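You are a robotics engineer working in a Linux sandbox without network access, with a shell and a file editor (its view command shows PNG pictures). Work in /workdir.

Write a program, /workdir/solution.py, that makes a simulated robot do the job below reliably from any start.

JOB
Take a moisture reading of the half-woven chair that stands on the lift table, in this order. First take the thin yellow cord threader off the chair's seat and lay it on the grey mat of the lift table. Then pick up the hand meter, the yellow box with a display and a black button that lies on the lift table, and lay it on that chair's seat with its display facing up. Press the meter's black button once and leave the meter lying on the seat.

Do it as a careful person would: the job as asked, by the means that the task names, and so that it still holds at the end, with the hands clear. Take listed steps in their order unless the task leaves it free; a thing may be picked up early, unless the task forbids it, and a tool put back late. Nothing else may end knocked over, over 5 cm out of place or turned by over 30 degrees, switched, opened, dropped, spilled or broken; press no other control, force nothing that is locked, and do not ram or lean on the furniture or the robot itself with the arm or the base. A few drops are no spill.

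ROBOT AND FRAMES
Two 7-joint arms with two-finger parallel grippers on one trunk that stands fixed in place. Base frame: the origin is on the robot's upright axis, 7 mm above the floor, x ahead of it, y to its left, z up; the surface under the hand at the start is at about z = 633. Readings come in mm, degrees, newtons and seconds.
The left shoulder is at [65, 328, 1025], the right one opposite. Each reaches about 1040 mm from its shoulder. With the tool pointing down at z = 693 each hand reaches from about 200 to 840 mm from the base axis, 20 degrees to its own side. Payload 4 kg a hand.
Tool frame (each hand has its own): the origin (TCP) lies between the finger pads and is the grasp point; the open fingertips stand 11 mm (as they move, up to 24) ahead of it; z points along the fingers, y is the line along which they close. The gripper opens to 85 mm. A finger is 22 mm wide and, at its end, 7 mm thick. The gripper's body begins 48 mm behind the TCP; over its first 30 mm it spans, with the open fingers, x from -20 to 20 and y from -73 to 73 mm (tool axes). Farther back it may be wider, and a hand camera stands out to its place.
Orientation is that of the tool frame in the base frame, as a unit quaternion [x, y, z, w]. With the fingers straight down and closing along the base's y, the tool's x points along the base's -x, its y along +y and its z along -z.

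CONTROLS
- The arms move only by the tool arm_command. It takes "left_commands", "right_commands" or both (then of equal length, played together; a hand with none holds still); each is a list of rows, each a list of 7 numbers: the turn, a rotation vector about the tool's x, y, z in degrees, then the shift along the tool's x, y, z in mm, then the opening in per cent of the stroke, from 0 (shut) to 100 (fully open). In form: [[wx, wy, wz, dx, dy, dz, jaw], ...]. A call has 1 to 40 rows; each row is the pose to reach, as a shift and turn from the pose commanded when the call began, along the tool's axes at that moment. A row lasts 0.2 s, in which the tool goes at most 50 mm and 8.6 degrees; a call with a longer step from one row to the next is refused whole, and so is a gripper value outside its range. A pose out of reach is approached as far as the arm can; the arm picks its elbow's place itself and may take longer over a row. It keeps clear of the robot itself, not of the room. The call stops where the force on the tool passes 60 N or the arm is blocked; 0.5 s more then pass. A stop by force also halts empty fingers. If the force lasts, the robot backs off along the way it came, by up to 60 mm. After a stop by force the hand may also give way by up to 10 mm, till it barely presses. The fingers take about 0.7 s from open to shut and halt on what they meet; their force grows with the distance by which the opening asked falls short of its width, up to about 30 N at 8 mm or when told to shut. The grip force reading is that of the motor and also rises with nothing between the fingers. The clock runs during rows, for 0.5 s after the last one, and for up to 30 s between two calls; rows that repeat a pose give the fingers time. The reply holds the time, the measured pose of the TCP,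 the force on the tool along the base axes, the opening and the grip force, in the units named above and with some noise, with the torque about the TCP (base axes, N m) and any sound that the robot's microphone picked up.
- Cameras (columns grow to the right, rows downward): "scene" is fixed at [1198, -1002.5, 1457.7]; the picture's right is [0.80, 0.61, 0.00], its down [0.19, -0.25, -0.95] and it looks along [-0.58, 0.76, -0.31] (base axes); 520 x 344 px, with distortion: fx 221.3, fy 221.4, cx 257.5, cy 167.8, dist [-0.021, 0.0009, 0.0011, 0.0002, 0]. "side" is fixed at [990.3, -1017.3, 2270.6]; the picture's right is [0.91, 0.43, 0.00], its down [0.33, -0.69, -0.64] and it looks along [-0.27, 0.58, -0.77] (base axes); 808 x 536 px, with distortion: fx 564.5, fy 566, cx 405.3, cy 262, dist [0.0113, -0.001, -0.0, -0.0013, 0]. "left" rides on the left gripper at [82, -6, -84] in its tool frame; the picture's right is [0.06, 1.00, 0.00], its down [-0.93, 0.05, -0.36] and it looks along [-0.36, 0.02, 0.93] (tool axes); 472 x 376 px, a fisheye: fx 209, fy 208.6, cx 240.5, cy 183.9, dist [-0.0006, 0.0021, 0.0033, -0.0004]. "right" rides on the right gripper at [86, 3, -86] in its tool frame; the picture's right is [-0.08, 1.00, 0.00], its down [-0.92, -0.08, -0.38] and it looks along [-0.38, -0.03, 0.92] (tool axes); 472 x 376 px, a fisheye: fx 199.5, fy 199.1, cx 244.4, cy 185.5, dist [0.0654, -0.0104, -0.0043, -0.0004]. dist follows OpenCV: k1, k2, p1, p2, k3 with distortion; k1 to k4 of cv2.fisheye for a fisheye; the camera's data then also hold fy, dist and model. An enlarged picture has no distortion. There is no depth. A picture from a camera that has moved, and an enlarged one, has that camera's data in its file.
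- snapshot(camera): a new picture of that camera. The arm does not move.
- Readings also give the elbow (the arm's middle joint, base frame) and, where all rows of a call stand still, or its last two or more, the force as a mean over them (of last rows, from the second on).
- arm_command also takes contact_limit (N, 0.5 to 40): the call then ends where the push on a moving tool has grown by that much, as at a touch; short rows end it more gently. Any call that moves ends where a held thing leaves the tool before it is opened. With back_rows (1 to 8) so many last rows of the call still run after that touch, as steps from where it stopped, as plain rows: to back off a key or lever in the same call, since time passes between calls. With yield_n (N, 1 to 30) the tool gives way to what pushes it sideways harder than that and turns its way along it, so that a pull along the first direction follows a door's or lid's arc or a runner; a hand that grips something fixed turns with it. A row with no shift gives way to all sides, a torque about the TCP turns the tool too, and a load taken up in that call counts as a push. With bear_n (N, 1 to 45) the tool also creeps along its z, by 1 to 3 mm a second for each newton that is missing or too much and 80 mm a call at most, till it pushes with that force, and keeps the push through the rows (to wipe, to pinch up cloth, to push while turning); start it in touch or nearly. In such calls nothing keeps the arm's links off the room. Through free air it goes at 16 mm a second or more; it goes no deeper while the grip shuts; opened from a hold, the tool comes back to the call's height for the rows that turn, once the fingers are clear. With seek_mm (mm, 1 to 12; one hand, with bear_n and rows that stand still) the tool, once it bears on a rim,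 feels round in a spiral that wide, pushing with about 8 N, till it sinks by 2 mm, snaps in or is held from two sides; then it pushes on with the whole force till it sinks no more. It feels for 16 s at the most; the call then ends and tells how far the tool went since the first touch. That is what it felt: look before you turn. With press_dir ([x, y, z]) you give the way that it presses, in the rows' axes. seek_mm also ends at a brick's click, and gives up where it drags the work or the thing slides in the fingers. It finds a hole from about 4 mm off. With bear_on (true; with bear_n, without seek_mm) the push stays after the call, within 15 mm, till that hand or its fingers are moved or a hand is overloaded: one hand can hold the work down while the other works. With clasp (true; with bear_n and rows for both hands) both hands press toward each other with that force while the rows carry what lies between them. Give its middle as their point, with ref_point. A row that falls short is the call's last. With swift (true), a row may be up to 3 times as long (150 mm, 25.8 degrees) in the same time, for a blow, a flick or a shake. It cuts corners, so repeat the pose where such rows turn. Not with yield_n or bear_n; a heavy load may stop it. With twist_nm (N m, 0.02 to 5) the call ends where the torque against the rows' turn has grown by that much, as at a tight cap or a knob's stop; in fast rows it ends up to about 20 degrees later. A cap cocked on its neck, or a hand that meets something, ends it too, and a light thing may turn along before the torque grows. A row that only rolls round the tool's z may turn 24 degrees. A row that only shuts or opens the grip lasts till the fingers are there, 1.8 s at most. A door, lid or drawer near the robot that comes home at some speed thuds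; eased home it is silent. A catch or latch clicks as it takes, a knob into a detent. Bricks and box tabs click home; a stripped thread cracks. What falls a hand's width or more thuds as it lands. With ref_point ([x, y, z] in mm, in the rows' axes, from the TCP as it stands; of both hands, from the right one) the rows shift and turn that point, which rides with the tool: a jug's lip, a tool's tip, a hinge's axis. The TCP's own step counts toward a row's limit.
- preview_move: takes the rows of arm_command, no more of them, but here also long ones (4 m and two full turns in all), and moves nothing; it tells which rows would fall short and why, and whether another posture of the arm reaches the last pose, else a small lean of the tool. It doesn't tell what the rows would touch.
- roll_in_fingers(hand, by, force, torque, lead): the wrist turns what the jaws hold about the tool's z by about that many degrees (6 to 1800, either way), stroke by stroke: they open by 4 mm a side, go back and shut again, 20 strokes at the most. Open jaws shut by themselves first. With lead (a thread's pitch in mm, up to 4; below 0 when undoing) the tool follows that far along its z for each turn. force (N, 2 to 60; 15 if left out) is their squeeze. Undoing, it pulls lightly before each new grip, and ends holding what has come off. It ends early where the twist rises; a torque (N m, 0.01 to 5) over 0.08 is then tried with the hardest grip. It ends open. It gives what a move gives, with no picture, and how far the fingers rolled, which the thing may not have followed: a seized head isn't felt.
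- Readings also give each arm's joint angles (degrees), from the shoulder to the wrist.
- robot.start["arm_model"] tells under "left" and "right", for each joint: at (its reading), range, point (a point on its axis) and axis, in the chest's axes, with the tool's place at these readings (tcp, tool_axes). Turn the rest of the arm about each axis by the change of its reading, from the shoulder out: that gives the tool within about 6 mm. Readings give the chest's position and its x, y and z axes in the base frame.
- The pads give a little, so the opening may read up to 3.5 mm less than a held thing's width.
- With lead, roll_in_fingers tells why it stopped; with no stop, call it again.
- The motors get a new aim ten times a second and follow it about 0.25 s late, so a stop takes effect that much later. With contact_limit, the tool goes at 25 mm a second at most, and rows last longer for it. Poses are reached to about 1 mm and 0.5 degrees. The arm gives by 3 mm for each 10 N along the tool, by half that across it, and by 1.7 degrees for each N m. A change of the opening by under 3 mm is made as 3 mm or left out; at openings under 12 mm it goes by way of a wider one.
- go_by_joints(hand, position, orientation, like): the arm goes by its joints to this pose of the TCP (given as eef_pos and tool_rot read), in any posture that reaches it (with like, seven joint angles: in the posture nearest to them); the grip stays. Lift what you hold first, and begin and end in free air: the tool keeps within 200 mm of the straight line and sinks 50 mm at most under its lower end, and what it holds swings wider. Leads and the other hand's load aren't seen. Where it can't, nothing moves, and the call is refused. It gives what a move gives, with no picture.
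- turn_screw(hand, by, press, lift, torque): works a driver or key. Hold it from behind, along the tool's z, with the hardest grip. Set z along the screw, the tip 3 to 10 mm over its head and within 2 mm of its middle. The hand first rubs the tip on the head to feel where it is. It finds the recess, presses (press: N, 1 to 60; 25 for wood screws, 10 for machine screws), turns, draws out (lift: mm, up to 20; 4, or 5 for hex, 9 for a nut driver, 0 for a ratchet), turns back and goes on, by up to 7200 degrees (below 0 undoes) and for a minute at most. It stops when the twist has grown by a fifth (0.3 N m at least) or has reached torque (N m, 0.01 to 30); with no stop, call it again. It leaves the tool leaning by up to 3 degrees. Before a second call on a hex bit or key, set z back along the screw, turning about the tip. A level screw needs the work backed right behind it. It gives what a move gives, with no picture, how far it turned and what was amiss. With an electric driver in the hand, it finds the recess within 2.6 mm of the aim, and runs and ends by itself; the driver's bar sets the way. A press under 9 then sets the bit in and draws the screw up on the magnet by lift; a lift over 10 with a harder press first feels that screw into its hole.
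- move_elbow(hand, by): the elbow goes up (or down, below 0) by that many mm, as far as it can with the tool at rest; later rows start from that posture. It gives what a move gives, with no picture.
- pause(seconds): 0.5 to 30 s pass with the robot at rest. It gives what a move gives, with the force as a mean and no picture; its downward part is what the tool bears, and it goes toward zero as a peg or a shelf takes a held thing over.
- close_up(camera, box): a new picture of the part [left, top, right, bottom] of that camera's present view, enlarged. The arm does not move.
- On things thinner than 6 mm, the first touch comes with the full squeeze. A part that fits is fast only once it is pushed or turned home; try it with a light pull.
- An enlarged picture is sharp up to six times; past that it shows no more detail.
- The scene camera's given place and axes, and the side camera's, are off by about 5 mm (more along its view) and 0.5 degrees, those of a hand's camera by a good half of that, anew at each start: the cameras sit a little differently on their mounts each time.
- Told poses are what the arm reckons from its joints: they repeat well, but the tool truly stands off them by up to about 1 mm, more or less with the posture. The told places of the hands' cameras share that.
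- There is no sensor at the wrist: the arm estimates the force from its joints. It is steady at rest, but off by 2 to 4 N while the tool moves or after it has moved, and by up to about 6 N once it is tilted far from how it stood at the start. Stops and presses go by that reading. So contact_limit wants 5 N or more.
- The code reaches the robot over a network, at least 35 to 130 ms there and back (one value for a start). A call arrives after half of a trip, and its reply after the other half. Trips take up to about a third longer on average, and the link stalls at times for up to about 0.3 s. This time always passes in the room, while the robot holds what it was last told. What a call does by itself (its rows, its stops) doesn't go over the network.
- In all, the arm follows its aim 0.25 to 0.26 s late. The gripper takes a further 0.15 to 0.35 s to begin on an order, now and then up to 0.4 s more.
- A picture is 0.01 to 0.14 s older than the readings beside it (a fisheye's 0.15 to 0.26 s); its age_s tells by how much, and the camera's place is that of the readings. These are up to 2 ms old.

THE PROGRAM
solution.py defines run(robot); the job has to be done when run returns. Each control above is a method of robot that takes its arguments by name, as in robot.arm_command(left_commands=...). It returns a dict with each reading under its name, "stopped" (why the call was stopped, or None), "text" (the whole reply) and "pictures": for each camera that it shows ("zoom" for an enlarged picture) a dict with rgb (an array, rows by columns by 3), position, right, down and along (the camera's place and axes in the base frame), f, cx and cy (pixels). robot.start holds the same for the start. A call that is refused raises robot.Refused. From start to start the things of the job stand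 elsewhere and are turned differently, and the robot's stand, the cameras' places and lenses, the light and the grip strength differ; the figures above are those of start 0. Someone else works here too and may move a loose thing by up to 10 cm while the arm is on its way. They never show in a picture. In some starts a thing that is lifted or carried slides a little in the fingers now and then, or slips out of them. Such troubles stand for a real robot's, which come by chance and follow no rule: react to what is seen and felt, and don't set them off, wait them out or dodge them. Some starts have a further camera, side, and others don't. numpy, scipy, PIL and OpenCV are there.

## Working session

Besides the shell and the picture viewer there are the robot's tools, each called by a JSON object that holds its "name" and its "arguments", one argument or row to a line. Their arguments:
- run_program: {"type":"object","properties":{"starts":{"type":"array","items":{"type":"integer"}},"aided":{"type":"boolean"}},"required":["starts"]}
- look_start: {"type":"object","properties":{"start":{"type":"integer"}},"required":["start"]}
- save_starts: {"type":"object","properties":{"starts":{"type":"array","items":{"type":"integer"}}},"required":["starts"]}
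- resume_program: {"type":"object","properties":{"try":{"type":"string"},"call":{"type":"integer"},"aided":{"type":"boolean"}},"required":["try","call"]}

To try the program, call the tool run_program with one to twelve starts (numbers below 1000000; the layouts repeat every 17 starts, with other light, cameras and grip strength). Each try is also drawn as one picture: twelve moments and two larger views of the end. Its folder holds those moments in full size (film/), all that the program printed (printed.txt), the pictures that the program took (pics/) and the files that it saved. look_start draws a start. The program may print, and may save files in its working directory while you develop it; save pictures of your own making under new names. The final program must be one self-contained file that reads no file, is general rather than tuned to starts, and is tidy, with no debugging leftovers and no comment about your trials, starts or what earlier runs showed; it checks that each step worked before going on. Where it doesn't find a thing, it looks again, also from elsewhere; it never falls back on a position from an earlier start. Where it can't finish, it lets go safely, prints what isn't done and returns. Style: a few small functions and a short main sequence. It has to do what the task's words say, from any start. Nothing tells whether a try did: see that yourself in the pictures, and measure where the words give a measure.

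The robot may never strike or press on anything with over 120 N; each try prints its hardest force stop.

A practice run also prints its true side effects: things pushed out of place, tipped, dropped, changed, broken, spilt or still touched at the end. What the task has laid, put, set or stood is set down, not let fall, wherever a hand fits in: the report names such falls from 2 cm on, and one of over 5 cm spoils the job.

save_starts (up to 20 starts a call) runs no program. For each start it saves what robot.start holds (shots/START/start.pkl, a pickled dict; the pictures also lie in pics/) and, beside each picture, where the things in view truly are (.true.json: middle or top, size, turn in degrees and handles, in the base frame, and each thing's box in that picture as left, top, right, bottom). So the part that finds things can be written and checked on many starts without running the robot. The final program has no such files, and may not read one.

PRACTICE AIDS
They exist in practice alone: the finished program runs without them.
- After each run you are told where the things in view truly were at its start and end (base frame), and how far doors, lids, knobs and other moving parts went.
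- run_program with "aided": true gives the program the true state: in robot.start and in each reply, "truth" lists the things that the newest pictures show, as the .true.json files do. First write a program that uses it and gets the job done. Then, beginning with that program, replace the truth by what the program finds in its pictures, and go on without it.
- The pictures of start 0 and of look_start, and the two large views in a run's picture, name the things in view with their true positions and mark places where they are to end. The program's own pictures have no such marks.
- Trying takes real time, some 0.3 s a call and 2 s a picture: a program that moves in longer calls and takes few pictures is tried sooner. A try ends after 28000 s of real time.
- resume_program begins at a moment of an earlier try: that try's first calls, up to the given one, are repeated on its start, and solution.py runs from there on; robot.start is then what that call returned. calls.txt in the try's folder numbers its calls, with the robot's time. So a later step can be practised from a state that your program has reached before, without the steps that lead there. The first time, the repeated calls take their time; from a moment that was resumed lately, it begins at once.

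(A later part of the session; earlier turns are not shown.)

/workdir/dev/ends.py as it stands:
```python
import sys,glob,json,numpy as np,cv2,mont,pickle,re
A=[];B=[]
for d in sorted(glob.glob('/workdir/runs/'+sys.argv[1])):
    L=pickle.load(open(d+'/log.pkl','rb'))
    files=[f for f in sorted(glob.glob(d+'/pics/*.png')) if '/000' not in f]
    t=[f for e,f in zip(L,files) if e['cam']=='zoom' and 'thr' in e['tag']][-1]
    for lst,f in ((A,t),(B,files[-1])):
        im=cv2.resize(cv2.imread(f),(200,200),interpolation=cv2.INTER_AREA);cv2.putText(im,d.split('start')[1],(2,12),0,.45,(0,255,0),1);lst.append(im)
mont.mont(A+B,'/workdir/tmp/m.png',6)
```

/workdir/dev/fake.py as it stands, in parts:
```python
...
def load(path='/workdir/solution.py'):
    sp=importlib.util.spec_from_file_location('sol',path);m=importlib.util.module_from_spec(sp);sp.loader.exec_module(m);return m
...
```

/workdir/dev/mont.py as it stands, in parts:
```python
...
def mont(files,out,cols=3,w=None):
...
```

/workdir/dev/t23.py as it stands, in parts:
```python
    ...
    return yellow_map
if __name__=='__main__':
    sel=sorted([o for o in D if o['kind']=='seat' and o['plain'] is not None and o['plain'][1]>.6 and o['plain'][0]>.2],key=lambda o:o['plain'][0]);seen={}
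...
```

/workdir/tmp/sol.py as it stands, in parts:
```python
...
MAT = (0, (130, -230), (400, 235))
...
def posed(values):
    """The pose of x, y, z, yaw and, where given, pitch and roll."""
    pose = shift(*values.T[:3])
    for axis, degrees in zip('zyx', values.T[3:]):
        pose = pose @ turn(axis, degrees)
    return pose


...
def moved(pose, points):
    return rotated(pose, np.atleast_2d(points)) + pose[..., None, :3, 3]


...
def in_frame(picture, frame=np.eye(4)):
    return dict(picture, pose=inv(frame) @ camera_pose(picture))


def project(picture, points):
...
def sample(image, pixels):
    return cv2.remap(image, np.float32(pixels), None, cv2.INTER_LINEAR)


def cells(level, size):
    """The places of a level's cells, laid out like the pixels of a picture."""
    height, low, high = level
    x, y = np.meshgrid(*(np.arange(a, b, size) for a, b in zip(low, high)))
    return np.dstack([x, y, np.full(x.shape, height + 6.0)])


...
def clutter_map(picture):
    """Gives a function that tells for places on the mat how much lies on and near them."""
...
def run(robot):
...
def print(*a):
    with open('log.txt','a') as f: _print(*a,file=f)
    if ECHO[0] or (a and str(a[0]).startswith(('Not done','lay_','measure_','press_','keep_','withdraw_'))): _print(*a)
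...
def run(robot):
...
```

```bash
cd /workdir/dev && cat parts/c_arm.py parts/d_job.py; cat parts/z_log.py; cat build.sh
```

```text
# ---------------------------------------------------------------- the arm

def links(start, side, chair, joints):
    """For rows of joint angles: the joints' places, their axes and the tool's pose."""
    model = start['arm_model'][side]
    chest, tool = shift(*start['chest position']), shift(*model['tcp'])
    chest[:3, :3] = np.transpose(start['chest axes'])
    tool[:3, :3] = np.transpose(model['tool_axes'])
    link = np.tile(inv(chair) @ chest, (len(joints), 1, 1))
    places, axes = [], []
    for point, axis, angle in zip(model['point'], unit(np.array(model['axis'])),
                                  np.radians(joints - model['at']).T[..., None, None]):
        places.append(moved(link, point)[:, 0])
        axes.append(rotated(link, axis))
        twist = np.zeros((4, 4))
        twist[:3] = np.c_[np.cross(np.eye(3), axis), np.cross(point, axis)]
        link = link @ (np.eye(4) + np.sin(angle) * twist + (1 - np.cos(angle)) * (twist @ twist))
    return np.stack(places, 1), np.stack(axes, 1), link @ tool


class Arm:
    """The working arm: its readings, its plain moves and its camera."""

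    def __init__(self, robot, side, chair):
        self.robot, self.side, self.chair = robot, side, chair
        self.reply, self.opening = robot.start, 85
        self.load, self.grip = None, None  # the thing taken, and the tool's pose in its frame
        self.low, self.high = np.transpose(robot.start['arm_model'][side]['range'])
        self.low[[3, 5]] = 0  # elbow and wrist stay bent one way

    def read(self, name):
        return np.array(self.reply[f'{self.side}_{name}'])

    def tool(self):
        pose = shift(*self.read('eef_pos'))
        pose[:3, :3] = Rotation.from_quat(self.read('tool_rot')).as_matrix()
        return inv(self.chair) @ pose

    def height_over(self, pose):
        return (self.tool() - pose)[2, 3]

    def links(self, joints):
        return links(self.robot.start, self.side, self.chair, joints)

    def holds(self):
        return self.load is not None and self.read('finger_gap') > 2

    def heard_click(self):
        return 'click' in self.reply['text']

    def call(self, control, **arguments):
        try:
            return getattr(self.robot, control)(**arguments)
        except self.robot.Refused as refusal:
            raise Trouble(f'{control} was refused: {refusal}') from refusal

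    def command(self, steps, **options):
        rows = np.c_[steps, np.full(len(steps), self.opening / 0.85)].round(3).tolist()
        self.reply = self.call('arm_command', **{f'{self.side}_commands': rows}, **options)

    def jaws(self, opening):
        if opening != self.opening:
            self.opening, self.load = min(opening, 85), None
            self.command(np.zeros((2, 6)))

    def glide(self, goal, speed=100, **options):
        """Goes straight toward the goal; gives how far from it the tool has ended."""
        step = inv(self.tool()) @ goal
        spin = Rotation.from_matrix(step[:3, :3]).as_rotvec(degrees=True)
        count = min(40, 1 + int(max(norm(spin) / 6, norm(step[:3, 3]) / (0.2 * speed))))
        self.command(np.linspace(0, np.r_[spin, step[:3, 3]], count + 1)[1:], **options)
        return norm((self.tool() - goal)[:3, 3])

    def line(self, goal):
        if self.glide(goal, 70) > 8 or self.reply['stopped']:
            raise Trouble(self.reply['stopped'] or 'the hand fell short of its goal')

    def sink(self, goal):
        """Goes slowly toward the goal; tells whether it met something on the way."""
        self.glide(goal, 10, contact_limit=6)
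        return bool(self.reply['stopped'])

    def swing(self, joints):
        now = self.read('joint angles')
        pieces = 1 + int((np.abs(joints - now) / [45, 45, 45, 45, 60, 45, 100]).max())
        for posture in np.linspace(now, joints, pieces + 1)[1:]:
            pose = self.chair @ self.links(posture[None])[2][0]
            quaternion = Rotation.from_matrix(pose[:3, :3]).as_quat()
            self.reply = self.call('go_by_joints', hand=self.side, position=pose[:3, 3].tolist(),
                                   orientation=quaternion.tolist(), like=posture.tolist())
            if self.reply['stopped']:
                raise Trouble(self.reply['stopped'])

    def snapshot(self):
        return in_frame(self.call('snapshot', camera=self.side)['pictures'][self.side], self.chair)

    def close_up(self, view, place, radius):
        """Enlarges the part of the present view that shows a ball round the place."""
        rim = project(view, place + radius * unit(grid(*[(-1, 0, 1)] * 3)))
        low, high = np.clip([rim.min(0), rim.max(0)], 0, view['rgb'].shape[1::-1]).astype(int)
        reply = self.call('close_up', camera=self.side, box=[*low.tolist(), *high.tolist()])
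        return in_frame(reply['pictures']['zoom'], self.chair)


# ---------------------------------------------------------------- planning

def solve(arm, goals, joints, rounds):
    """Inverse kinematics from the given angles; tells which of the goals were reached."""
    for _ in range(rounds):
        places, axes, tool = arm.links(joints)
        error = np.c_[(goals - tool)[:, :3, 3] / 300,
                      np.cross(tool[:, :3, :3], goals[:, :3, :3], axis=1).sum(2) / 2]
        slope = np.dstack([np.cross(axes, tool[:, None, :3, 3] - places) / 300, axes])
        step = slope @ np.linalg.solve(np.swapaxes(slope, 1, 2) @ slope + 0.002 * np.eye(6),
                                       error[..., None])
        step = np.degrees(step[..., 0] / np.maximum(1, 2 * np.abs(step).max(1)))
        joints = np.clip(joints + step, arm.low + 4, arm.high - 4)
    aligned = np.abs(goals - tool)[:, :3, :3].max((1, 2)) < 0.1
    return joints, aligned & (norm(error, axis=1) < 0.005)


def obstacles(arm):
    """Rods for the furniture, the robot's trunk and its resting arm."""
    start, other = arm.robot.start, {'left': 'right', 'right': 'left'}[arm.side]
    places, _, tool = links(start, other, arm.chair, np.array([start[f'{other}_joint angles']]))
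    resting = np.vstack([places[0, [1, 3, 5]], tool[0, :3, 3]])
    trunk = moved(inv(arm.chair), TRUNK[:, :6].reshape(-1, 3)).reshape(-1, 6)
    return np.vstack([FURNITURE, np.c_[trunk, TRUNK[:, 6]],
                      np.c_[resting[:-1], resting[1:], (70, 70, 100)]])


def clearance(arm, joints, balls=HAND):
    """The least gap between the arm, with these balls on its tool, and all around it."""
    places, _, tool = arm.links(joints)
    limbs = [np.linspace(places[:, k], places[:, k + 2], 6, axis=1)[:, 1:] for k in (1, 3)]
    points = np.hstack([*limbs, moved(tool, balls[:, :3])])
    radii = np.r_[70, 70, 70, 75, 90, 75, 65, 60, 60, 65, balls[:, 3]]
    return (np.minimum(rod_distance(points, obstacles(arm)), points[..., 2] - 25) - radii).min(1)


def postures(arm, stations):
    """For each list of poses, to be passed in a row: angles for its first, and their strain."""
    fits = (rod_distance(moved(stations, HAND[:, :3]), FURNITURE) > HAND[:, 3]).all((1, 2))
    tries = np.clip(3000 // (1 + fits.sum()), 7, 60)
    goals, strain = np.repeat(stations, tries, 0), np.repeat(np.where(fits, 0, np.inf), tries)
    now = arm.read('joint angles')
    joints = now + RNG.normal(size=(len(goals), 7)) * [40, 25, 50, 15, 60, 40, 110]
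    for goal, rounds in zip(np.swapaxes(goals, 0, 1)[::-1], (30, 12, 12)):
        live = np.isfinite(strain)
        if live.any():
            angles, reached = solve(arm, goal[live], joints[live], rounds)
            joints[live], room = angles, clearance(arm, angles)
            slack = np.minimum(angles - arm.low - [0, 0, 0, 15, 0, 0, 0], arm.high - angles)
            cost = np.maximum(0, 25 - room) / 5 + np.maximum(0, 18 - slack).sum(1) / 8
            strain[live] = np.where(reached & (room > 0), np.maximum(strain[live], cost), np.inf)
    strain += norm((joints - now) * [1, 1, 1, 1, 1, 1, 0.4], axis=1) / 90
    best = strain.reshape(-1, tries).argmin(1) + tries * np.arange(len(stations))
    return joints[best], strain[best]


def route(arm, goal):
    """Postures to pass so that arm and load keep clear, with the hand over the table."""
    now, balls = arm.read('joint angles'), np.vstack([HAND, FINGERS])
    if arm.holds():
        load = arm.load.balls
        balls = np.vstack([balls, np.c_[moved(inv(arm.grip), load[:, :3]), load[:, 3]]])

    def corners(vias):
        inner = np.clip(vias.reshape(-1, 2, 7), arm.low + 3, arm.high - 3)
        return np.insert(inner, [0, 2], [now, goal], axis=1)

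    def steps(vias, count):
        ends = corners(vias)
        between = np.linspace(ends[:, :-1], ends[:, 1:], 2 * count + 1, axis=2)
        return between[:, :, 1::2].reshape(-1, 7)

    def score(vias):
        joints = steps(vias, 10)
        hand = arm.links(joints)[2][:, :3, 3]
        risk = (np.maximum(0, 45 - clearance(arm, joints, balls)) ** 2
                + np.maximum(0, 30 - depth_inside(TABLE, hand)) ** 2 / 20)
        length = norm(np.diff(hand.reshape(len(vias), -1, 3), axis=1), axis=2).sum(1)
        legs = norm(np.diff(corners(vias), axis=1), axis=2)
        risk = (risk.reshape(len(vias), 3, -1).mean(2) * legs).sum(1)
        return -risk / 150 - length / 10 - norm(legs, axis=1)

    direct = np.linspace(now, goal, 4)[1:3].reshape(1, 14)
    at_ends = clearance(arm, np.array([now, goal]), balls).min() - 3
    if (clearance(arm, steps(direct, 50), balls).min() > min(45, at_ends)
            and np.abs(goal - now)[:6].max() < 35):
        return [goal]
    for spread in (12, 25, 45):
        vias, _ = improve(score, direct, spread, 16, keep=8, brood=60)
        if clearance(arm, steps(vias, 50), balls).min() > min(15, at_ends):
            return list(corners(vias)[0, 1:])
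    return []


def travel(arm, goal):
    """Takes the arm to a posture; tells whether there was a way."""
    way = route(arm, goal)
    for posture in way:
        arm.swing(posture)
    return bool(way)


def reach(arm, stations, costs=0):
    """Takes the arm to the first pose of the handiest list of poses; gives that list's index."""
    joints, strain = postures(arm, stations)
    total = strain + costs
    for index in np.argsort(total)[:min(5, np.isfinite(total).sum())]:
        if travel(arm, joints[index]):
            return index
    raise Trouble('the arm has no clear way there')


def approach(tools):
    """For poses of the tool at work: where it waits, where it sinks from, and they."""
    return np.stack([above(tools, 40) @ shift(z=-45), above(tools), tools], -3)


@contextmanager
def visit(arm, tools, costs):
    """Brings the hand near the handiest pose, gives its index, and afterwards draws back."""
    index = reach(arm, approach(tools), costs)
    wait, hover, _ = approach(tools[index])
    try:
        yield index
    finally:
        if arm.height_over(hover) < -3:
            arm.glide(above(arm.tool(), -arm.height_over(hover)), 50)
        arm.glide(wait)


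def look_at(arm, lookout):
    """Takes a picture of a place, from any side where nothing is in the way."""
    *place, distance = lookout
    yaw, tilt, roll = RNG.uniform((0, 0, 0), (360, 45, 360), (200, 3)).T
    cameras = (shift(*place) @ turn('z', yaw) @ turn('y', 180 + tilt) @ turn('z', roll)
               @ shift(z=-distance))
    sight = np.linspace(cameras[:, :3, 3], place, 20, axis=1)[:, :-4]
    hidden = np.maximum(0, 35 - rod_distance(sight, FURNITURE).min(1))
    tools = cameras @ turn('y', 12) @ shift(-84, 0, 85)
    reach(arm, tools[:, None], tilt / 20 + hidden / 10)
    return arm.snapshot()



# ---------------------------------------------------------------- looking

def inspect(arm, thing, guess, view):
    """Fits the thing in an enlarged picture; gives its pose and how plainly it shows, 0 to 1."""
    picture = arm.close_up(view, moved(guess, thing.balls[1, :3])[0], 85)
    end_for_end = shift(RNG.choice(thing.patches[:, 0], (2, 700)).sum(0)) @ turn('z', 180)
    poses = guess @ np.vstack([shift(np.zeros(300)), end_for_end])
    rows = np.c_[poses[:, :3, 3], heading(poses[:, :3, 0]), np.ones(len(poses))]
    row, plain = fit_thing(picture, thing, RNG.normal(rows, [5, 5, 0, 7, 0.03]))
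    return posed(row[:4]), (plain[0] + plain[1:].max()) / 2


def confirm(arm, thing, guess):
    pose, plain = inspect(arm, thing, guess, arm.snapshot())
    if plain < 0.43 or norm(moved(pose - guess, thing.balls[:, :3]), axis=1).max() > 18:
        raise Trouble(f'the {thing.name} is no longer where it was')
    return pose


def spot(arm, thing, view):
    for level in (SEAT, TABLE):
        pool = guesses(view, thing, level)
        if len(pool):
            pose, plain = inspect(arm, thing, posed(fit_thing(view, thing, pool)[0][:4]), view)
            if plain > 0.53:
                return pose
    raise Trouble(f'the {thing.name} is not in this view')


def search(arm, thing):
    """Looks for the thing from where the hand is, then from one lookout after another."""
    arm.jaws(thing.width + 28)
    with suppress(Trouble):
        return spot(arm, thing, arm.snapshot())
    for lookout in sorted(LOOKOUTS, key=lambda lookout: abs(lookout[2] - arm.tool()[2, 3])):
        with suppress(Trouble):
            return spot(arm, thing, look_at(arm, lookout))
    raise Trouble(f'the {thing.name} is not to be seen')


def locate(arm, thing, expected):
    with suppress(Trouble):
        return confirm(arm, thing, expected)
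    return search(arm, thing)


def survey_mat(arm):
    return clutter_map(arm.close_up(look_at(arm, LOOKOUTS[1]), (280, 0, 0), 240))


def glance(robot, rise):
    """New pictures of all cameras, taken with both hands raised for a moment."""
    rows = np.linspace((0, 0, 0, 0, 0, 0, 100), (0, 0, 0, 0, 0, -rise, 100), 8)
    robot.arm_command(left_commands=rows.tolist(), right_commands=rows.tolist())
    pictures = [robot.snapshot(camera=name)['pictures'][name] for name in robot.start['pictures']]
    rows[:, 5] *= -1
    robot.arm_command(left_commands=rows.tolist(), right_commands=rows.tolist())
    return pictures


# ---------------------------------------------------------------- handling

def grip_poses(yaw, pitch, tips):
    """Tool poses in a thing's frame, with the fingertips' lowest edge at the height given."""
    angle = np.radians(pitch)
    lowest = 11 * np.abs(np.sin(angle)) + 5 * np.cos(angle)
    return shift(z=tips + lowest) @ turn('z', yaw) @ turn('y', 180 + pitch) @ shift(z=-18)


def prods(place):
    """Tool poses that put the edge of the shut fingertips on a place, and their costs."""
    yaw, pitch = grid(range(0, 360, 15), (10, 20, 30)).T
    return shift(*place) @ turn('z', yaw) @ turn('y', 180 + pitch) @ shift(11, 0, -24), pitch / 20


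def close_in(arm, thing, pose, grip):
    """Brings the hand just over the thing, looking before and after; gives the thing's pose."""
    pose = confirm(arm, thing, pose)
    arm.line(above(pose @ grip))
    return confirm(arm, thing, pose)


def straddle(arm, thing, tool):
    """Lowers the open fingers round the thing, as far as what it lies on allows."""
    if arm.sink(tool):
        if arm.height_over(tool) > 16:
            raise Trouble(f'the fingers met something beside the {thing.name}')
        arm.line(above(arm.tool(), 1))
        arm.jaws(0)  # squares the thing up, so that narrower jaws get farther down
        arm.jaws(arm.read('finger_gap') + 8)
        arm.sink(above(arm.tool(), -10))


def pick(arm, thing, pose, grips, costs):
    """Takes the thing with the handiest grip, and sees how it sits in the fingers."""
    if pose[2, 3] < SEAT[0] / 2:
        fingertips = grid((-8, 0, 8), np.multiply((-1, 1), arm.opening / 2 + 6), [18])
        costs = costs + 10 * survey_mat(arm)(moved(pose @ grips, fingertips)).mean(1)
    with visit(arm, pose @ grips, costs) as index:
        pose = close_in(arm, thing, pose, grips[index])
        straddle(arm, thing, pose @ grips[index])
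        arm.jaws(0)
        arm.load, arm.grip = thing, inv(pose) @ arm.tool()
        arm.glide(above(arm.tool()), 50)
        if arm.reply['stopped'] or arm.read('finger_gap') < thing.width / 2:
            arm.jaws(thing.width + 28)
    if not arm.holds():
        raise Trouble(f'the {thing.name} has not stayed in the fingers')
    squaring = turn('z', 0.7 * (heading(arm.grip[:3, 1]) % 180 - 90))
    held, _ = inspect(arm, thing, arm.tool() @ inv(arm.grip) @ squaring, arm.snapshot())
    arm.grip = inv(held) @ arm.tool()


def lay(arm, places, costs):
    """Sets what the hand holds down on the handiest place; gives where it is then seen."""
    thing = arm.load
    flat = turn('x', -np.degrees(np.arctan(arm.grip[2, 1] / arm.grip[1, 1])))
    tools = places @ flat @ arm.grip
    with visit(arm, tools, costs) as index:
        if not arm.holds():
            raise Trouble(f'the {thing.name} has slipped out of the fingers')
        arm.line(above(tools[index]))
        touched = arm.sink(above(tools[index], -15))
        if arm.holds() and arm.height_over(tools[index]) > 6:  # it may stand on one end only
            touched = arm.sink(above(tools[index], -15))
        if not touched:
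            raise Trouble(f'the hand felt no support under the {thing.name}')
        arm.jaws(thing.width + 20)
    return locate(arm, thing, places[index])


def push(arm, tool):
    """Presses the button ever harder, till it clicks or the fingers have got past it."""
    arm.jaws(0)
    arm.line(above(tool, 20))
    arm.sink(above(tool, 4))
    for force in (14, 22, 32, 42):
        if not arm.heard_click() and arm.height_over(tool) > -9:
            arm.command(np.zeros((6, 6)), bear_n=force, press_dir=(-tool[2, :3]).tolist())
    if not arm.heard_click() and not -9 < arm.height_over(tool) < -4:
        raise Trouble('the button has neither clicked nor gone down')


def mat_places(arm, thing):
    """For each heading, the places on the mat that leave the thing most room, and their costs."""
    clutter = survey_mat(arm)
    x, y, _ = cells(MAT_FRONT, 5).reshape(-1, 3).T
    places = shift(x, y, thing.height / 2)[:, None] @ turn('z', np.arange(0, 360, 10))
    body, room = thing.patches[0, 2:4], thing.width / 2 + 11
    outline = np.vstack([grid((-1, 0, 1), (-1, 1), [0]) * [*body, 0],
                         grid((-5, 10), (-room, room), [0]), grid(range(0, 86, 4), [0], [0])])
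    margin = depth_inside(MAT_FRONT, moved(places, thing.balls[:2, :3])).min(-1)
    costs = 3 * np.array([clutter(moved(row, outline)).sum(1) for row in places])
    costs += np.maximum(0, 15 - margin) / 3
    best = np.argsort(costs, 0)[:30:3], np.arange(36)
    return places[best].reshape(-1, 4, 4), costs[best].ravel()


def seat_places():
    """Places for the meter across the cords of the seat's woven band, and their costs."""
    end, askew = grid((0, 180), range(-20, 21, 10)).T
    return above(shift(*WOVEN_BAND), METER.height / 2) @ turn('z', end + askew), np.abs(askew) / 20


def take_threader(arm):
    pose = search(arm, THREADER)
    end, pitch, askew, lean = grid((0, 180), range(-10, 61, 10),
                                   (-45, -37, -25, -12, 0, 12, 25, 37, 45), (0, 12, 17)).T
    facing = turn('z', heading(pose[:3, 0]))
    grips = inv(facing) @ turn('x', lean) @ facing @ shift(-7) @ grip_poses(end + askew, pitch, -10)
    slope = 11 if pose[2, 3] > SEAT[0] else 0
    costs = (askew / 17) ** 2 + ((lean - slope) / 7) ** 2 + (pitch / 25) ** 2
    pick(arm, THREADER, pose, grips, costs)


def take_meter(arm):
    """Takes the meter beside its button, with a grip that also serves for laying it down."""
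    pose = search(arm, METER)
    end, pitch, along = grid((0, 180), range(-30, 41, 10), (-36, 15, 30)).T
    grips = shift(along) @ grip_poses(end, pitch, -8)
    places, costs = seat_places()
    strain = postures(arm, approach((places @ grips[:, None]).reshape(-1, 4, 4)))[1]
    costs = (strain.reshape(len(grips), -1) + costs).min(1)
    pick(arm, METER, pose, grips, costs + (pitch / 35) ** 2 + np.abs(along) / 8)


# ---------------------------------------------------------------- the job

def take_bearings(robot):
    """Finds the chair and picks the arm nearer to the work."""
    pictures = list(robot.start['pictures'].values())
    for rise, enough in ((0, 0.42), (60, 0.38), (120, 0.33)):
        pictures += glance(robot, rise) if rise else []
        row, fit = find_chair(pictures)
        if fit > enough:
            chair = posed(row)
            return Arm(robot, 'left' if moved(chair, (200, 50, 0))[0, 1] > 0 else 'right', chair)
    raise Trouble('the chair is not to be seen')


def measure_chair(arm):
    """Places the chair more exactly: by closer looks, and its height by a touch."""
    pictures = [arm.robot.start['pictures'][arm.side],
                look_at(arm, LOOKOUTS[1]), look_at(arm, LOOKOUTS[0])]
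    arm.chair = posed(refit_chair(pictures, np.r_[arm.chair[:3, 3], heading(arm.chair[:3, 0])]))
    arm.jaws(0)
    tools, costs = prods(WOVEN_BAND)
    with visit(arm, tools, costs) as index:
        arm.line(above(tools[index]))
        if not arm.sink(above(tools[index], -20)):
            raise Trouble('the seat is not where it was seen')
        arm.chair = above(arm.chair, arm.height_over(tools[index]))


def lay_threader_on_mat(arm):
    if not arm.holds():
        take_threader(arm)
    place = lay(arm, *mat_places(arm, THREADER))[:3, 3]
    if place[2] > SEAT[0] or depth_inside(MAT_FRONT, place) < 0:
        raise Trouble('the cord threader has not come to lie on the mat')


def on_seat(pose):
    return pose[2, 3] > SEAT[0] and depth_inside(SEAT, pose[:3, 3]) > 55


def lay_meter_on_seat(arm):
    if not arm.holds():
        take_meter(arm)
    meter = lay(arm, *seat_places())
    if not on_seat(meter):
        raise Trouble('the meter has not come to lie on the seat')
    return meter


def keep_meter_on_seat(arm):
    """Gives the meter's pose; lays it back first if it has left the seat."""
    if not arm.holds():
        meter = search(arm, METER)
        if on_seat(meter):
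            return meter
    return lay_meter_on_seat(arm)


def press_button(arm):
    meter = keep_meter_on_seat(arm)
    tools, costs = prods(BUTTON)
    with visit(arm, meter @ tools, costs) as index:
        push(arm, close_in(arm, METER, meter, tools[index]) @ tools[index])


def withdraw_hand(arm):
    """Sets down what the hand may still hold, and takes the arm back to where it began."""
    if arm.holds():
        lay(arm, *mat_places(arm, arm.load))
    if not travel(arm, np.array(arm.robot.start[f'{arm.side}_joint angles'])):
        raise Trouble('the arm has no clear way back')


def persist(step, arm):
    """Tries a step up to six times; tells whether it is done."""
    for _ in range(6):
        try:
            step(arm)
            return True
        except Trouble as trouble:
            print(f'{step.__name__}: {trouble}')
    return False


def run(robot):
    try:
        arm = take_bearings(robot)
    except Trouble as trouble:
        print(f'Not done: the whole job, as {trouble}')
        return
    steps = [measure_chair, lay_threader_on_mat, lay_meter_on_seat, press_button,
             keep_meter_on_seat]
    while steps and persist(steps[0], arm):
        steps.pop(0)
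    if not persist(withdraw_hand, arm):
        steps.append(withdraw_hand)
    if steps:
        print('Not done:', ', '.join(step.__name__.replace('_', ' ') for step in steps))

# ======== development wrapper ========
import time,pickle
np.set_printoptions(suppress=True,precision=1,linewidth=200)
_print=print
def print(*a):
    with open('log.txt','a') as f: _print(*a,file=f)
    if ECHO[0] or (a and str(a[0]).startswith(('Not done','lay_','measure_','press_','keep_','withdraw_'))): _print(*a)
ECHO=[False];NOSIDE=False
class Logged:
    def __init__(s,r):
        s.r=r;s.start=r.start;s.Refused=r.Refused;s.n=0;s.T={t['name']:t for t in r.start.get('truth',[])};s.arm=None;s.t=time.process_time();s.log=[];s.old={}
    def __getattr__(s,name):
        f=getattr(s.r,name)
        def call(**kw):
            cpu=time.process_time()-s.t
            try: out=f(**kw)
            except s.r.Refused as e:
                print('REFUSED',name,e);raise
            s.n+=1;s.t=time.process_time()
            s.T.update({t['name']:t for t in out.get('truth',[])})
            a=s.arm
            if a is not None:
                if 'clock' in out:
                    old,a.reply=a.reply,out
                    extra=[l for l in out['text'].split('\n') if not l.startswith(('clock','left','right','chest'))]
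                    print(f"{s.n} t={out['clock']} cpu={cpu:.1f} {name[:5]} p={a.tool()[:3,3]} z={(a.tool()[:3,2]*100).round()} gap={a.read('finger_gap')} F={a.read('force')} q={a.read('joint angles').round().astype(int)}",(np.abs(a.read('joint angles')-kw['like']).max().round() if 'like' in kw else ''),' | '.join(extra)[:200])
                    for th in (THREADER,METER)*(name=='arm_command'):
                        try: P=true_pose(s.T,np.eye(4),th)
                        except KeyError: continue
                        H=inv(a.chair@a.tool())@P;o=s.old.get(th.name)
                        if o is None or (norm(P[:3,3]-o[0][:3,3])>7 and norm(H[:3,3]-o[1][:3,3])>3):
                            if o is not None: print('   true',th.name,(inv(a.chair)@P)[:3,3],'in hand',H[:3,3])
                        s.old[th.name]=(P,H)
                    a.reply=old
                else:
                    for c,p in out['pictures'].items():
                        s.log.append(dict(n=s.n,cam=c,pic={k:v for k,v in p.items() if k!='rgb'},truth=dict(s.T),tool=a.tool(),chair=a.chair,gap=float(a.read('finger_gap')),tag=TAG[0]))
                        pickle.dump(s.log,open('log.pkl','wb'))
            return out
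        return call
TAG=['survey']
_init=Arm.__init__
def _i(self,robot,*a):
    _init(self,robot,*a);robot.arm=self
Arm.__init__=_i
def true_pose(T,chair,thing):
    if thing is THREADER:
        t=T['cord threader'];return inv(chair)@shift(*t['centre'])@turn('z',t['yaw'])@shift(-.3*t['size'][0])
    t=T['moisture meter'];return inv(chair)@shift(*t['centre'])@turn('z',t['yaw']+90)@shift(-7)
_fit=fit_thing
def fit_thing(picture,thing,pool):
    row,plain=_fit(picture,thing,pool);L=LOG[0];err=''
    if L is None: return row,plain
    try: T=true_pose(L.T,L.arm.chair,thing);err=np.r_[row[:3]-T[:3,3],(row[3]-heading(T[:3,0])+180)%360-180]
    except KeyError: pass
    print('   fit',thing.name,'zoom' if 'dist' not in picture else 'view',row[:4],'%.2f'%row[4],(plain*100).round().astype(int),'err',err)
    if L.log: L.log[-1].update(fit=row,tag=thing.name,plain=plain);pickle.dump(L.log,open('log.pkl','wb'))
    return row,plain
LOG=[None]
_run=run
def run(robot):
    L=LOG[0]=Logged(robot)
    if NOSIDE: L.start=dict(L.start,pictures={k:v for k,v in L.start['pictures'].items() if k!='side'})
    try: _run(L)
    except Exception as e:
        import traceback;print(traceback.format_exc());_print('CRASH',repr(e))
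    finally:
        c=L.T.get('half-woven chair')
        if L.arm: print('chair',L.arm.chair[:3,3],np.degrees(np.arctan2(L.arm.chair[1,0],L.arm.chair[0,0])).round(1),c and (c['centre'][:2],c['foot_top_z'][0],c['yaw']))
#!/bin/bash
# usage: build.sh aid|dev|final
cd /workdir/dev/parts
case $1 in
 aid) cat a_head.py b_see.py c_arm.py d_job.py y_aid.py z_log.py;;
 dev) cat a_head.py b_see.py c_arm.py d_job.py z_log.py;;
 final) cat a_head.py b_see.py c_arm.py d_job.py;;
esac > ${2:-/workdir/solution.py}
```

```bash
cd /workdir/dev && python3 ends.py '016*' && sed -n 18,50p ../runs/016_start315/log.txt | cut -c1-220; ls ../runs/016_start315
```

```text
   fit cord threader zoom [-99.9 110.1 446.   10.5] 0.93 [69 76] err 
23 t=39.4 cpu=0.2 arm_c p=[-96.1  99.2 486.5] z=[-58.  49. -65.] gap=50.9 F=[-2.2  0.4 -0.3] q=[157 -45 112  70  72  49 -22]  
   fit cord threader zoom [-100.   109.6  446.    10.7] 0.91 [71 66] err 
26 t=43.3 cpu=0.2 arm_c p=[-96.4  98.9 468. ] z=[-58.  50. -65.] gap=50.4 F=[-0.3 -1.1  0.2] q=[157 -45 113  73  74  46 -25]  stopped in row 15 (right hand): the force on the tool changed by as much as was asked; the com
27 t=44.0 cpu=0.0 arm_c p=[-96.5  98.8 468. ] z=[-58.  49. -65.] gap=50.4 F=[ 0.  -0.8 -0.2] q=[157 -45 113  73  74  46 -25]  
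28 t=46.1 cpu=0.0 arm_c p=[-96.7  96.4 475.1] z=[-58.  50. -64.] gap=0.0 F=[-2.6  2.   7. ] q=[157 -45 113  73  74  46 -25]  
29 t=48.0 cpu=0.0 arm_c p=[-96.4  96.6 474.9] z=[-58.  50. -64.] gap=8.0 F=[0.3 0.7 0.3] q=[157 -45 113  73  74  46 -25]  
30 t=49.1 cpu=0.0 arm_c p=[-96.9  97.8 475.5] z=[-58.  50. -65.] gap=8.0 F=[-1.3  0.3 -0.3] q=[157 -45 113  72  74  47 -24]  stopped in row 2 (right hand): the force on the tool changed by as much as was asked; the comma
31 t=50.5 cpu=0.0 arm_c p=[-95.9  99.6 475.7] z=[-58.  49. -65.] gap=0.0 F=[-1.5  0.5  2.8] q=[157 -45 112  72  73  47 -24]  
32 t=51.7 cpu=0.0 arm_c p=[-95.9  99.2 502.8] z=[-58.  50. -65.] gap=0.0 F=[-0.7 -0.9 -1.1] q=[157 -45 110  68  71  51 -20]  
33 t=53.5 cpu=0.0 arm_c p=[-96.3  99.5 502.3] z=[-58.  49. -65.] gap=50.4 F=[-1.3 -0.3  0.4] q=[158 -45 110  67  71  51 -20]  
34 t=54.7 cpu=0.0 arm_c p=[-67.7  76.4 527.4] z=[-57.  51. -64.] gap=50.4 F=[-1.3 -0.2 -1.3] q=[153 -40 108  73  69  52 -22]  
lay_threader_on_mat: the cord threader has not stayed in the fingers
   fit cord threader view [-96.2 118.8 446.   -3.1] 0.97 [53 69] err 
   fit cord threader zoom [-97.5 116.5 446.   -3.4] 0.94 [72 74] err 
37 t=56.5 cpu=0.4 go_by p=[-68.8  83.6 527. ] z=[-57.  51. -65.] gap=50.4 F=[-1.1 -1.4 -0.4] q=[154 -42 105  72  72  55 -24] 1.0 
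   fit cord threader zoom [-96.9 118.2 446.   -3.3] 0.95 [72 73] err 
40 t=58.2 cpu=0.1 arm_c p=[-94.4 109.8 486.7] z=[-57.  52. -64.] gap=50.4 F=[-1.7 -0.2 -0.3] q=[157 -47 108  70  77  51 -25]  
   fit cord threader zoom [-96.5 117.8 446.   -3.3] 0.90 [73 72] err 
43 t=62.1 cpu=0.1 arm_c p=[-94.2 107.2 466.6] z=[-57.  52. -63.] gap=50.4 F=[-0.2  0.5  5.1] q=[156 -47 110  74  80  48 -30]  
44 t=63.7 cpu=0.0 arm_c p=[-96.3 101.2 468.8] z=[-58.  51. -63.] gap=27.2 F=[-4.9  4.7  9.3] q=[156 -47 110  74  79  48 -29]  
45 t=64.9 cpu=0.0 arm_c p=[-93.2 108.4 487.1] z=[-56.  52. -64.] gap=26.9 F=[ 0.8  0.4 -1.1] q=[157 -47 108  70  77  52 -25]  
46 t=66.1 cpu=0.0 arm_c p=[-68.2  84.7 526.7] z=[-56.  52. -64.] gap=26.9 F=[-1.3  0.  -2. ] q=[153 -42 104  72  73  55 -24]  
   fit cord threader zoom [-73.4  88.9 503.8  -9.7] 0.90 [79 43] err 
49 t=68.9 cpu=0.7 go_by p=[ 75.8 -76.6 568. ] z=[-36.  62. -69.] gap=26.9 F=[-0.9  0.3  0. ] q=[134 -20  81  93  63  72 -45] 3.0 
50 t=71.3 cpu=0.0 go_by p=[366.7 -18.8 518.4] z=[ 27.  43. -86.] gap=26.9 F=[-0.5  0.4 -1.2] q=[101 -20  75  95  50  96 -77] 3.0 
51 t=72.7 cpu=0.0 go_by p=[302.3 -62.7 439.5] z=[ -0.  21. -98.] gap=26.9 F=[-0.3  1.  -0.4] q=[104 -30  74 101  40  85 -78] 3.0 
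54 t=76.5 cpu=0.9 go_by p=[433.  -41.  315.4] z=[-24. -40. -89.] gap=26.9 F=[ 0.1 -0.8  1.8] q=[ 93 -60  90  96  33  92 -39] 1.0 
55 t=81.9 cpu=0.0 go_by p=[397.7  23.6 205.8] z=[-25. -45. -86.] gap=26.9 F=[-0.8 -1.9  0.9] q=[104 -78  94  86  47  93  55] 0.0 
56 t=85.4 cpu=0.0 go_by p=[260.5 -44.3 101.3] z=[-11. -67. -73.] gap=26.9 F=[-1.3 -2.   1.8] q=[126 -91 100  78  48  92 108] 1.0 
57 t=86.8 cpu=0.0 arm_c p=[257.  -74.6  57.9] z=[-11. -67. -73.] gap=26.9 F=[-0.7 -2.2  1.6] q=[126 -95 103  83  51  87 106]  
58 t=90.4 cpu=0.0 arm_c p=[256.3 -74.5  33.9] z=[-11. -67. -73.] gap=26.9 F=[-2.4  1.2  1.2] q=[126 -97 104  82  53  86 108]  stopped in row 15 (right hand): the force on the tool changed by as much as was asked; the com
59 t=91.8 cpu=0.0 arm_c p=[255.9 -75.5  33.7] z=[-11. -67. -73.] gap=41.9 F=[-0.4  0.6 -0.1] q=[126 -97 104  82  53  86 107]  
calls.txt
film
film.png
log.pkl
log.txt
pics
printed.txt
solution.py
```

View /workdir/tmp/m.png

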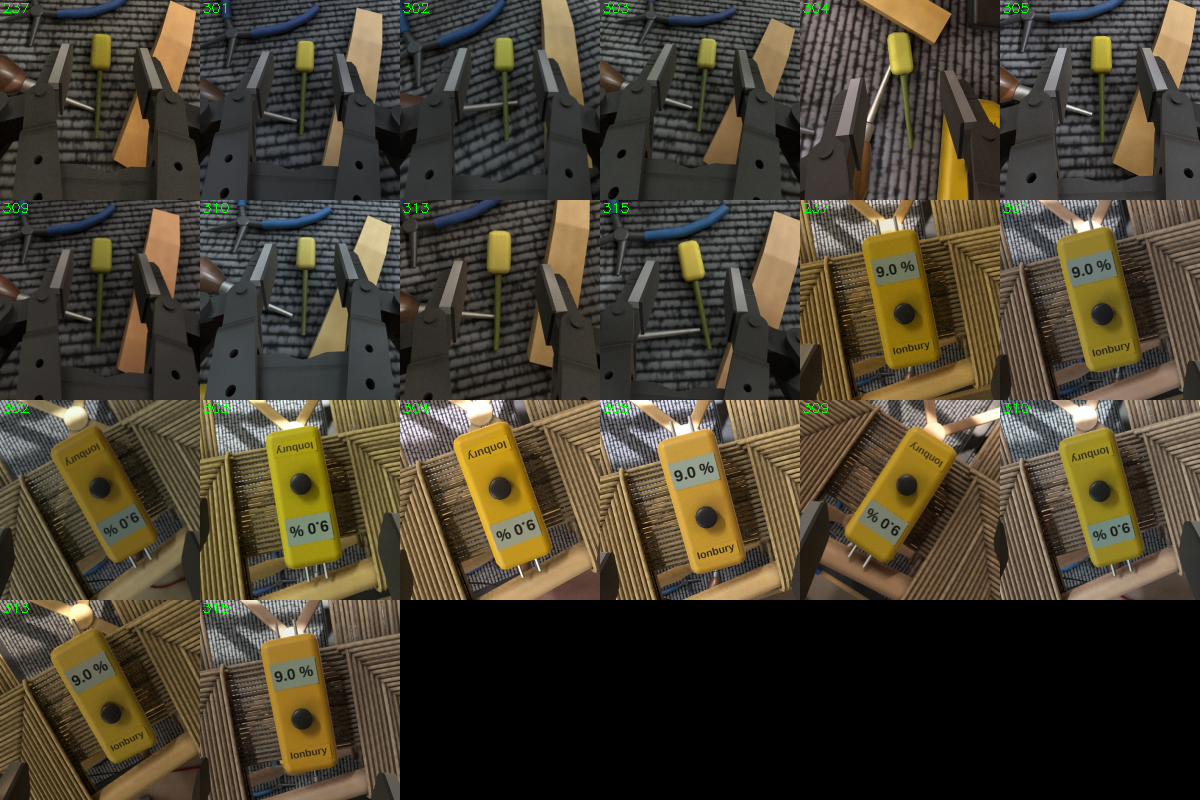

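```bash
cd /workdir/dev && cat ends.py; ls ../runs/016_start304/pics | head -80; python3 - <<'E'
import pickle,numpy as np
np.set_printoptions(suppress=True,precision=1)
L=pickle.load(open('../runs/016_start304/log.pkl','rb'))
for i,e in enumerate(L): print(i,e['n'],e['cam'],e['tag'],e['tool'][:3,3],e.get('fit'))
E
```

```text
import sys,glob,json,numpy as np,cv2,mont,pickle,re
A=[];B=[]
for d in sorted(glob.glob('/workdir/runs/'+sys.argv[1])):
    L=pickle.load(open(d+'/log.pkl','rb'))
    files=[f for f in sorted(glob.glob(d+'/pics/*.png')) if '/000' not in f]
    t=[f for e,f in zip(L,files) if e['cam']=='zoom' and 'thr' in e['tag']][-1]
    for lst,f in ((A,t),(B,files[-1])):
        im=cv2.resize(cv2.imread(f),(200,200),interpolation=cv2.INTER_AREA);cv2.putText(im,d.split('start')[1],(2,12),0,.45,(0,255,0),1);lst.append(im)
mont.mont(A+B,'/workdir/tmp/m.png',6)
000_left.json
000_left.png
000_right.json
000_right.png
000_scene.json
000_scene.png
000_side.json
000_side.png
005_right.json
005_right.png
010_right.json
010_right.png
020_right.json
020_right.png
021_zoom.json
021_zoom.png
022_zoom.json
022_zoom.png
025_right.json
025_right.png
026_zoom.json
026_zoom.png
031_right.json
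031_right.png
032_zoom.json
032_zoom.png
034_right.json
034_right.png
035_zoom.json
035_zoom.png
046_right.json
046_right.png
047_zoom.json
047_zoom.png
053_right.json
053_right.png
054_zoom.json
054_zoom.png
066_right.json
066_right.png
067_zoom.json
067_zoom.png
069_right.json
069_right.png
070_zoom.json
070_zoom.png
075_right.json
075_right.png
076_zoom.json
076_zoom.png
081_right.json
081_right.png
082_zoom.json
082_zoom.png
085_right.json
085_right.png
086_zoom.json
086_zoom.png
092_right.json
092_right.png
093_zoom.json
093_zoom.png
104_right.json
104_right.png
105_zoom.json
105_zoom.png
107_right.json
107_right.png
108_zoom.json
108_zoom.png
111_right.json
111_right.png
112_zoom.json
112_zoom.png
114_right.json
114_right.png
115_zoom.json
115_zoom.png
124_right.json
124_right.png
0 4 right survey [354.3  18.7 440.1] None
1 8 right survey [111.1 -12.7 625.6] None
2 16 right cord threader [111.4 -11.8 548.5] [-38.5 127.2 446.    5.1   0.9]
3 17 zoom cord threader [111.4 -11.8 548.5] [109.5  96.7   6.    6.9   1. ]
4 18 zoom cord threader [111.4 -11.8 548.5] [ 118.9  110.2    6.  -175.6    0.9]
5 20 right cord threader [ 77.  -42.3 631.5] [-96.1 122.1 446.   10.4   1. ]
6 21 zoom cord threader [ 77.  -42.3 631.5] [-100.5  121.6  446.    10.2    1. ]
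7 25 right survey [-79.2  91.5 533.1] None
8 26 zoom cord threader [-79.2  91.5 533.1] [-93.7 117.2 446.   11.    1. ]
9 28 right survey [-92.8 106.9 486.8] None
10 29 zoom cord threader [-92.8 106.9 486.8] [-95.3 117.  446.   11.    1. ]
11 38 right survey [-79.   91.1 532.4] None
12 39 zoom cord threader [-79.   91.1 532.4] [-83.7  99.1 508.1 -26.5   1. ]
13 43 right survey [288.3 -61.2 439.6] None
14 44 zoom survey [288.3 -61.2 439.6] None
15 53 right survey [299.7   6.1 106.5] None
16 54 zoom cord threader [299.7   6.1 106.5] [264.2  -0.1   6.   10.3   1. ]
17 56 right meter [300.7   6.5 106.6] [364.4  67.6  13.   -4.5   1. ]
18 57 zoom meter [300.7   6.5 106.6] [365.4  68.3  13.   -3.9   1. ]
19 61 right survey [365.6  10.  438.9] None
20 62 zoom survey [365.6  10.  438.9] None
21 66 right survey [401.8  65.9 112.1] None
22 67 zoom meter [401.8  65.9 112.1] [360.2  64.2  13.   -3.8   1.1]
23 69 right survey [381.2  62.5  58.7] None
24 70 zoom meter [381.2  62.5  58.7] [360.9  64.9  13.   -4.3   1.1]
25 75 right survey [402.   66.7 112.8] None
26 76 zoom meter [402.   66.7 112.8] [380.2  66.4  95.3  -3.3   1.1]
27 85 right survey [146.7  -9.6 551.5] None
28 86 zoom meter [146.7  -9.6 551.5] [110.1 -11.2 451.6  -0.6   1.1]
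29 88 right meter [147.6 -10.  551.1] [109.  -12.2 453.   -0.8   1. ]
30 89 zoom meter [147.6 -10.  551.1] [109.7 -11.6 453.   -0.6   1.1]
31 91 right survey [112.  -15.1 584.6] None
32 92 zoom meter [112.  -15.1 584.6] [111.  -13.  453.   -0.5   1. ]
33 94 right survey [ 98.7 -12.5 530. ] None
34 95 zoom meter [ 98.7 -12.5 530. ] [112.  -13.3 453.   -0.4   1. ]
35 103 right meter [112.  -14.4 584.1] [109.4 -13.6 453.   -0.5   1. ]
36 104 zoom meter [112.  -14.4 584.1] [111.1 -13.2 453.   -0.6   1. ]
```

```bash
cd /workdir/dev && cat > t30.py <<'E'
import sys,glob,pickle,numpy as np,cv2,mont,subprocess
subprocess.run(['./build.sh','final','/workdir/dev/sol.py'])
import sol
from sol import *
out=[]
for d in sorted(sum([glob.glob('/workdir/runs/'+p) for p in sys.argv[1:]],[])):
    L=pickle.load(open(d+'/log.pkl','rb'))
    files=[f for f in sorted(glob.glob(d+'/pics/*.png')) if '/000' not in f]
    k=[i for i,e in enumerate(L) if e['cam']=='zoom' and e['tag']=='survey'][0]
    e=L[k];pic=in_frame(dict(e['pic'],rgb=cv2.imread(files[k])[...,::-1].copy()),e['chair'])
    c=clutter_map(pic);P=cells(MAT,1)
    rgb=sample(np.float32(pic['rgb']),project(pic,P))[...,::-1]
    cl=c(P)
    last=[e for e in L if e['cam']=='zoom' and 'thr' in e['tag']][-1]['fit']
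    pose=posed(last[:4])
    a=np.uint8(np.clip(rgb*1.3,0,255)).copy();b=np.uint8(np.dstack([cl]*3)*255).copy()
    for im in (a,b):
        q=moved(pose,np.array([(-20,-11,0),(20,-11,0),(20,0,0),(85,0,0),(20,0,0),(20,11,0),(-20,11,0)]))[:,:2]-MAT[1]
        cv2.polylines(im,[np.int32(q)],True,(0,255,0),1)
    out+= [cv2.resize(a[::-1],None,fx=1.5,fy=1.5),cv2.resize(b[::-1],None,fx=1.5,fy=1.5)]
cv2.imwrite('/workdir/tmp/m.png',np.hstack(out))
E
python3 t30.py 016_start304 016_start315
```

```text
(no output)
```

View /workdir/tmp/m.png

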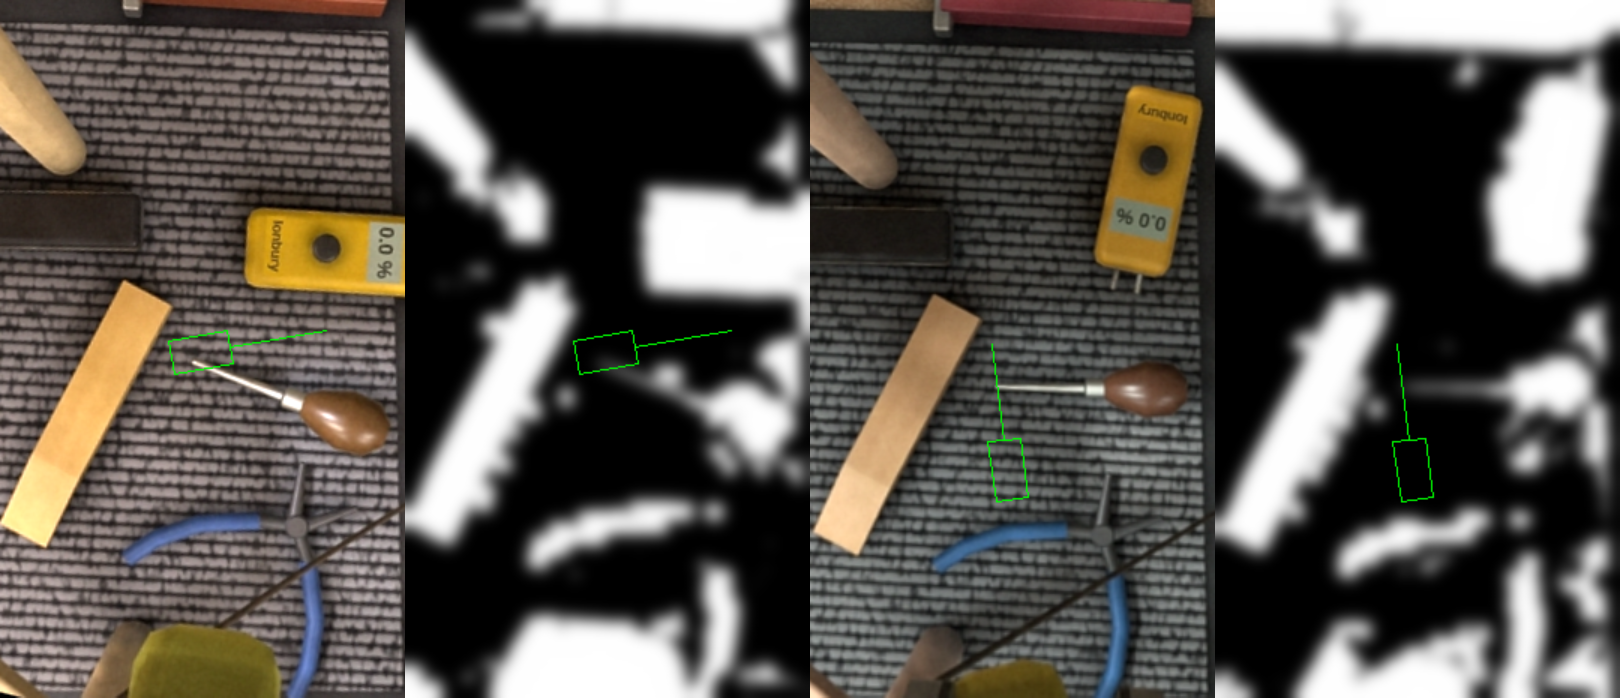

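View /workdir/runs/016_start304/pics/054_zoom.png

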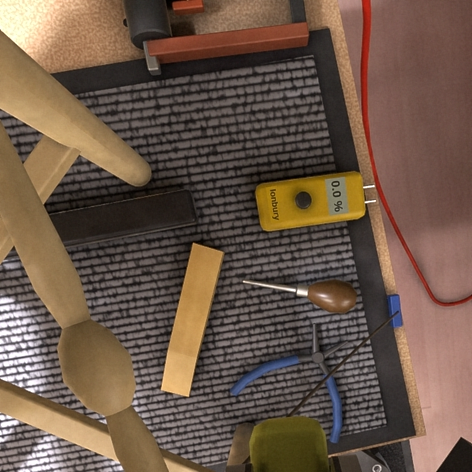

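```bash
cd /workdir/dev && cat > t31.py <<'E'
import sys,glob,pickle,numpy as np,cv2,mont,subprocess
import sol
from sol import *
np.set_printoptions(suppress=True,precision=1,linewidth=200)
def load(d):
    L=pickle.load(open(d+'/log.pkl','rb'))
    files=[f for f in sorted(glob.glob(d+'/pics/*.png')) if '/000' not in f]
    k=[i for i,e in enumerate(L) if e['cam']=='zoom' and e['tag']=='survey'][0]
    e=L[k];return in_frame(dict(e['pic'],rgb=cv2.imread(files[k])[...,::-1].copy()),e['chair']),L
def taken_map(picture):
    rgb = sample(np.float32(picture['rgb']), project(picture, cells(MAT, 1)))
    rgb = cv2.morphologyEx(cv2.GaussianBlur(rgb, (0, 0), 1), cv2.MORPH_CLOSE, np.ones((9, 9)))
    light = np.log(rgb + 10)
    grey = light.mean(2)
    tint = light - grey[..., None]
    contrast = grey - cv2.medianBlur(np.uint8(45 * grey), 81) / 45
    coloured = norm(tint - np.median(tint, (0, 1)), axis=2) > 0.15
    return coloured | (contrast > 0.23) | (contrast < -0.35)
if __name__=='__main__':
    out=[]
    for d in sorted(sum([glob.glob('/workdir/runs/'+p) for p in sys.argv[1:]],[])):
        try: pic,L=load(d)
        except Exception as e: continue
        rgb=sample(np.float32(pic['rgb']),project(pic,cells(MAT,1)))[...,::-1]
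        a=np.uint8(np.clip(rgb*1.3,0,255)).copy();t=np.uint8(taken_map(pic))
        cs,_=cv2.findContours(t,cv2.RETR_LIST,cv2.CHAIN_APPROX_NONE);cv2.drawContours(a,cs,-1,(0,0,255),1)
        a=a[20:300][::-1].copy();cv2.putText(a,d.split('start')[1],(2,12),0,.45,(0,255,0),1);out.append(a)
    mont.mont(out,'/workdir/tmp/m.png',6)
E
python3 t31.py '014*' '015*' '016*'
```

```text
(no output)
```

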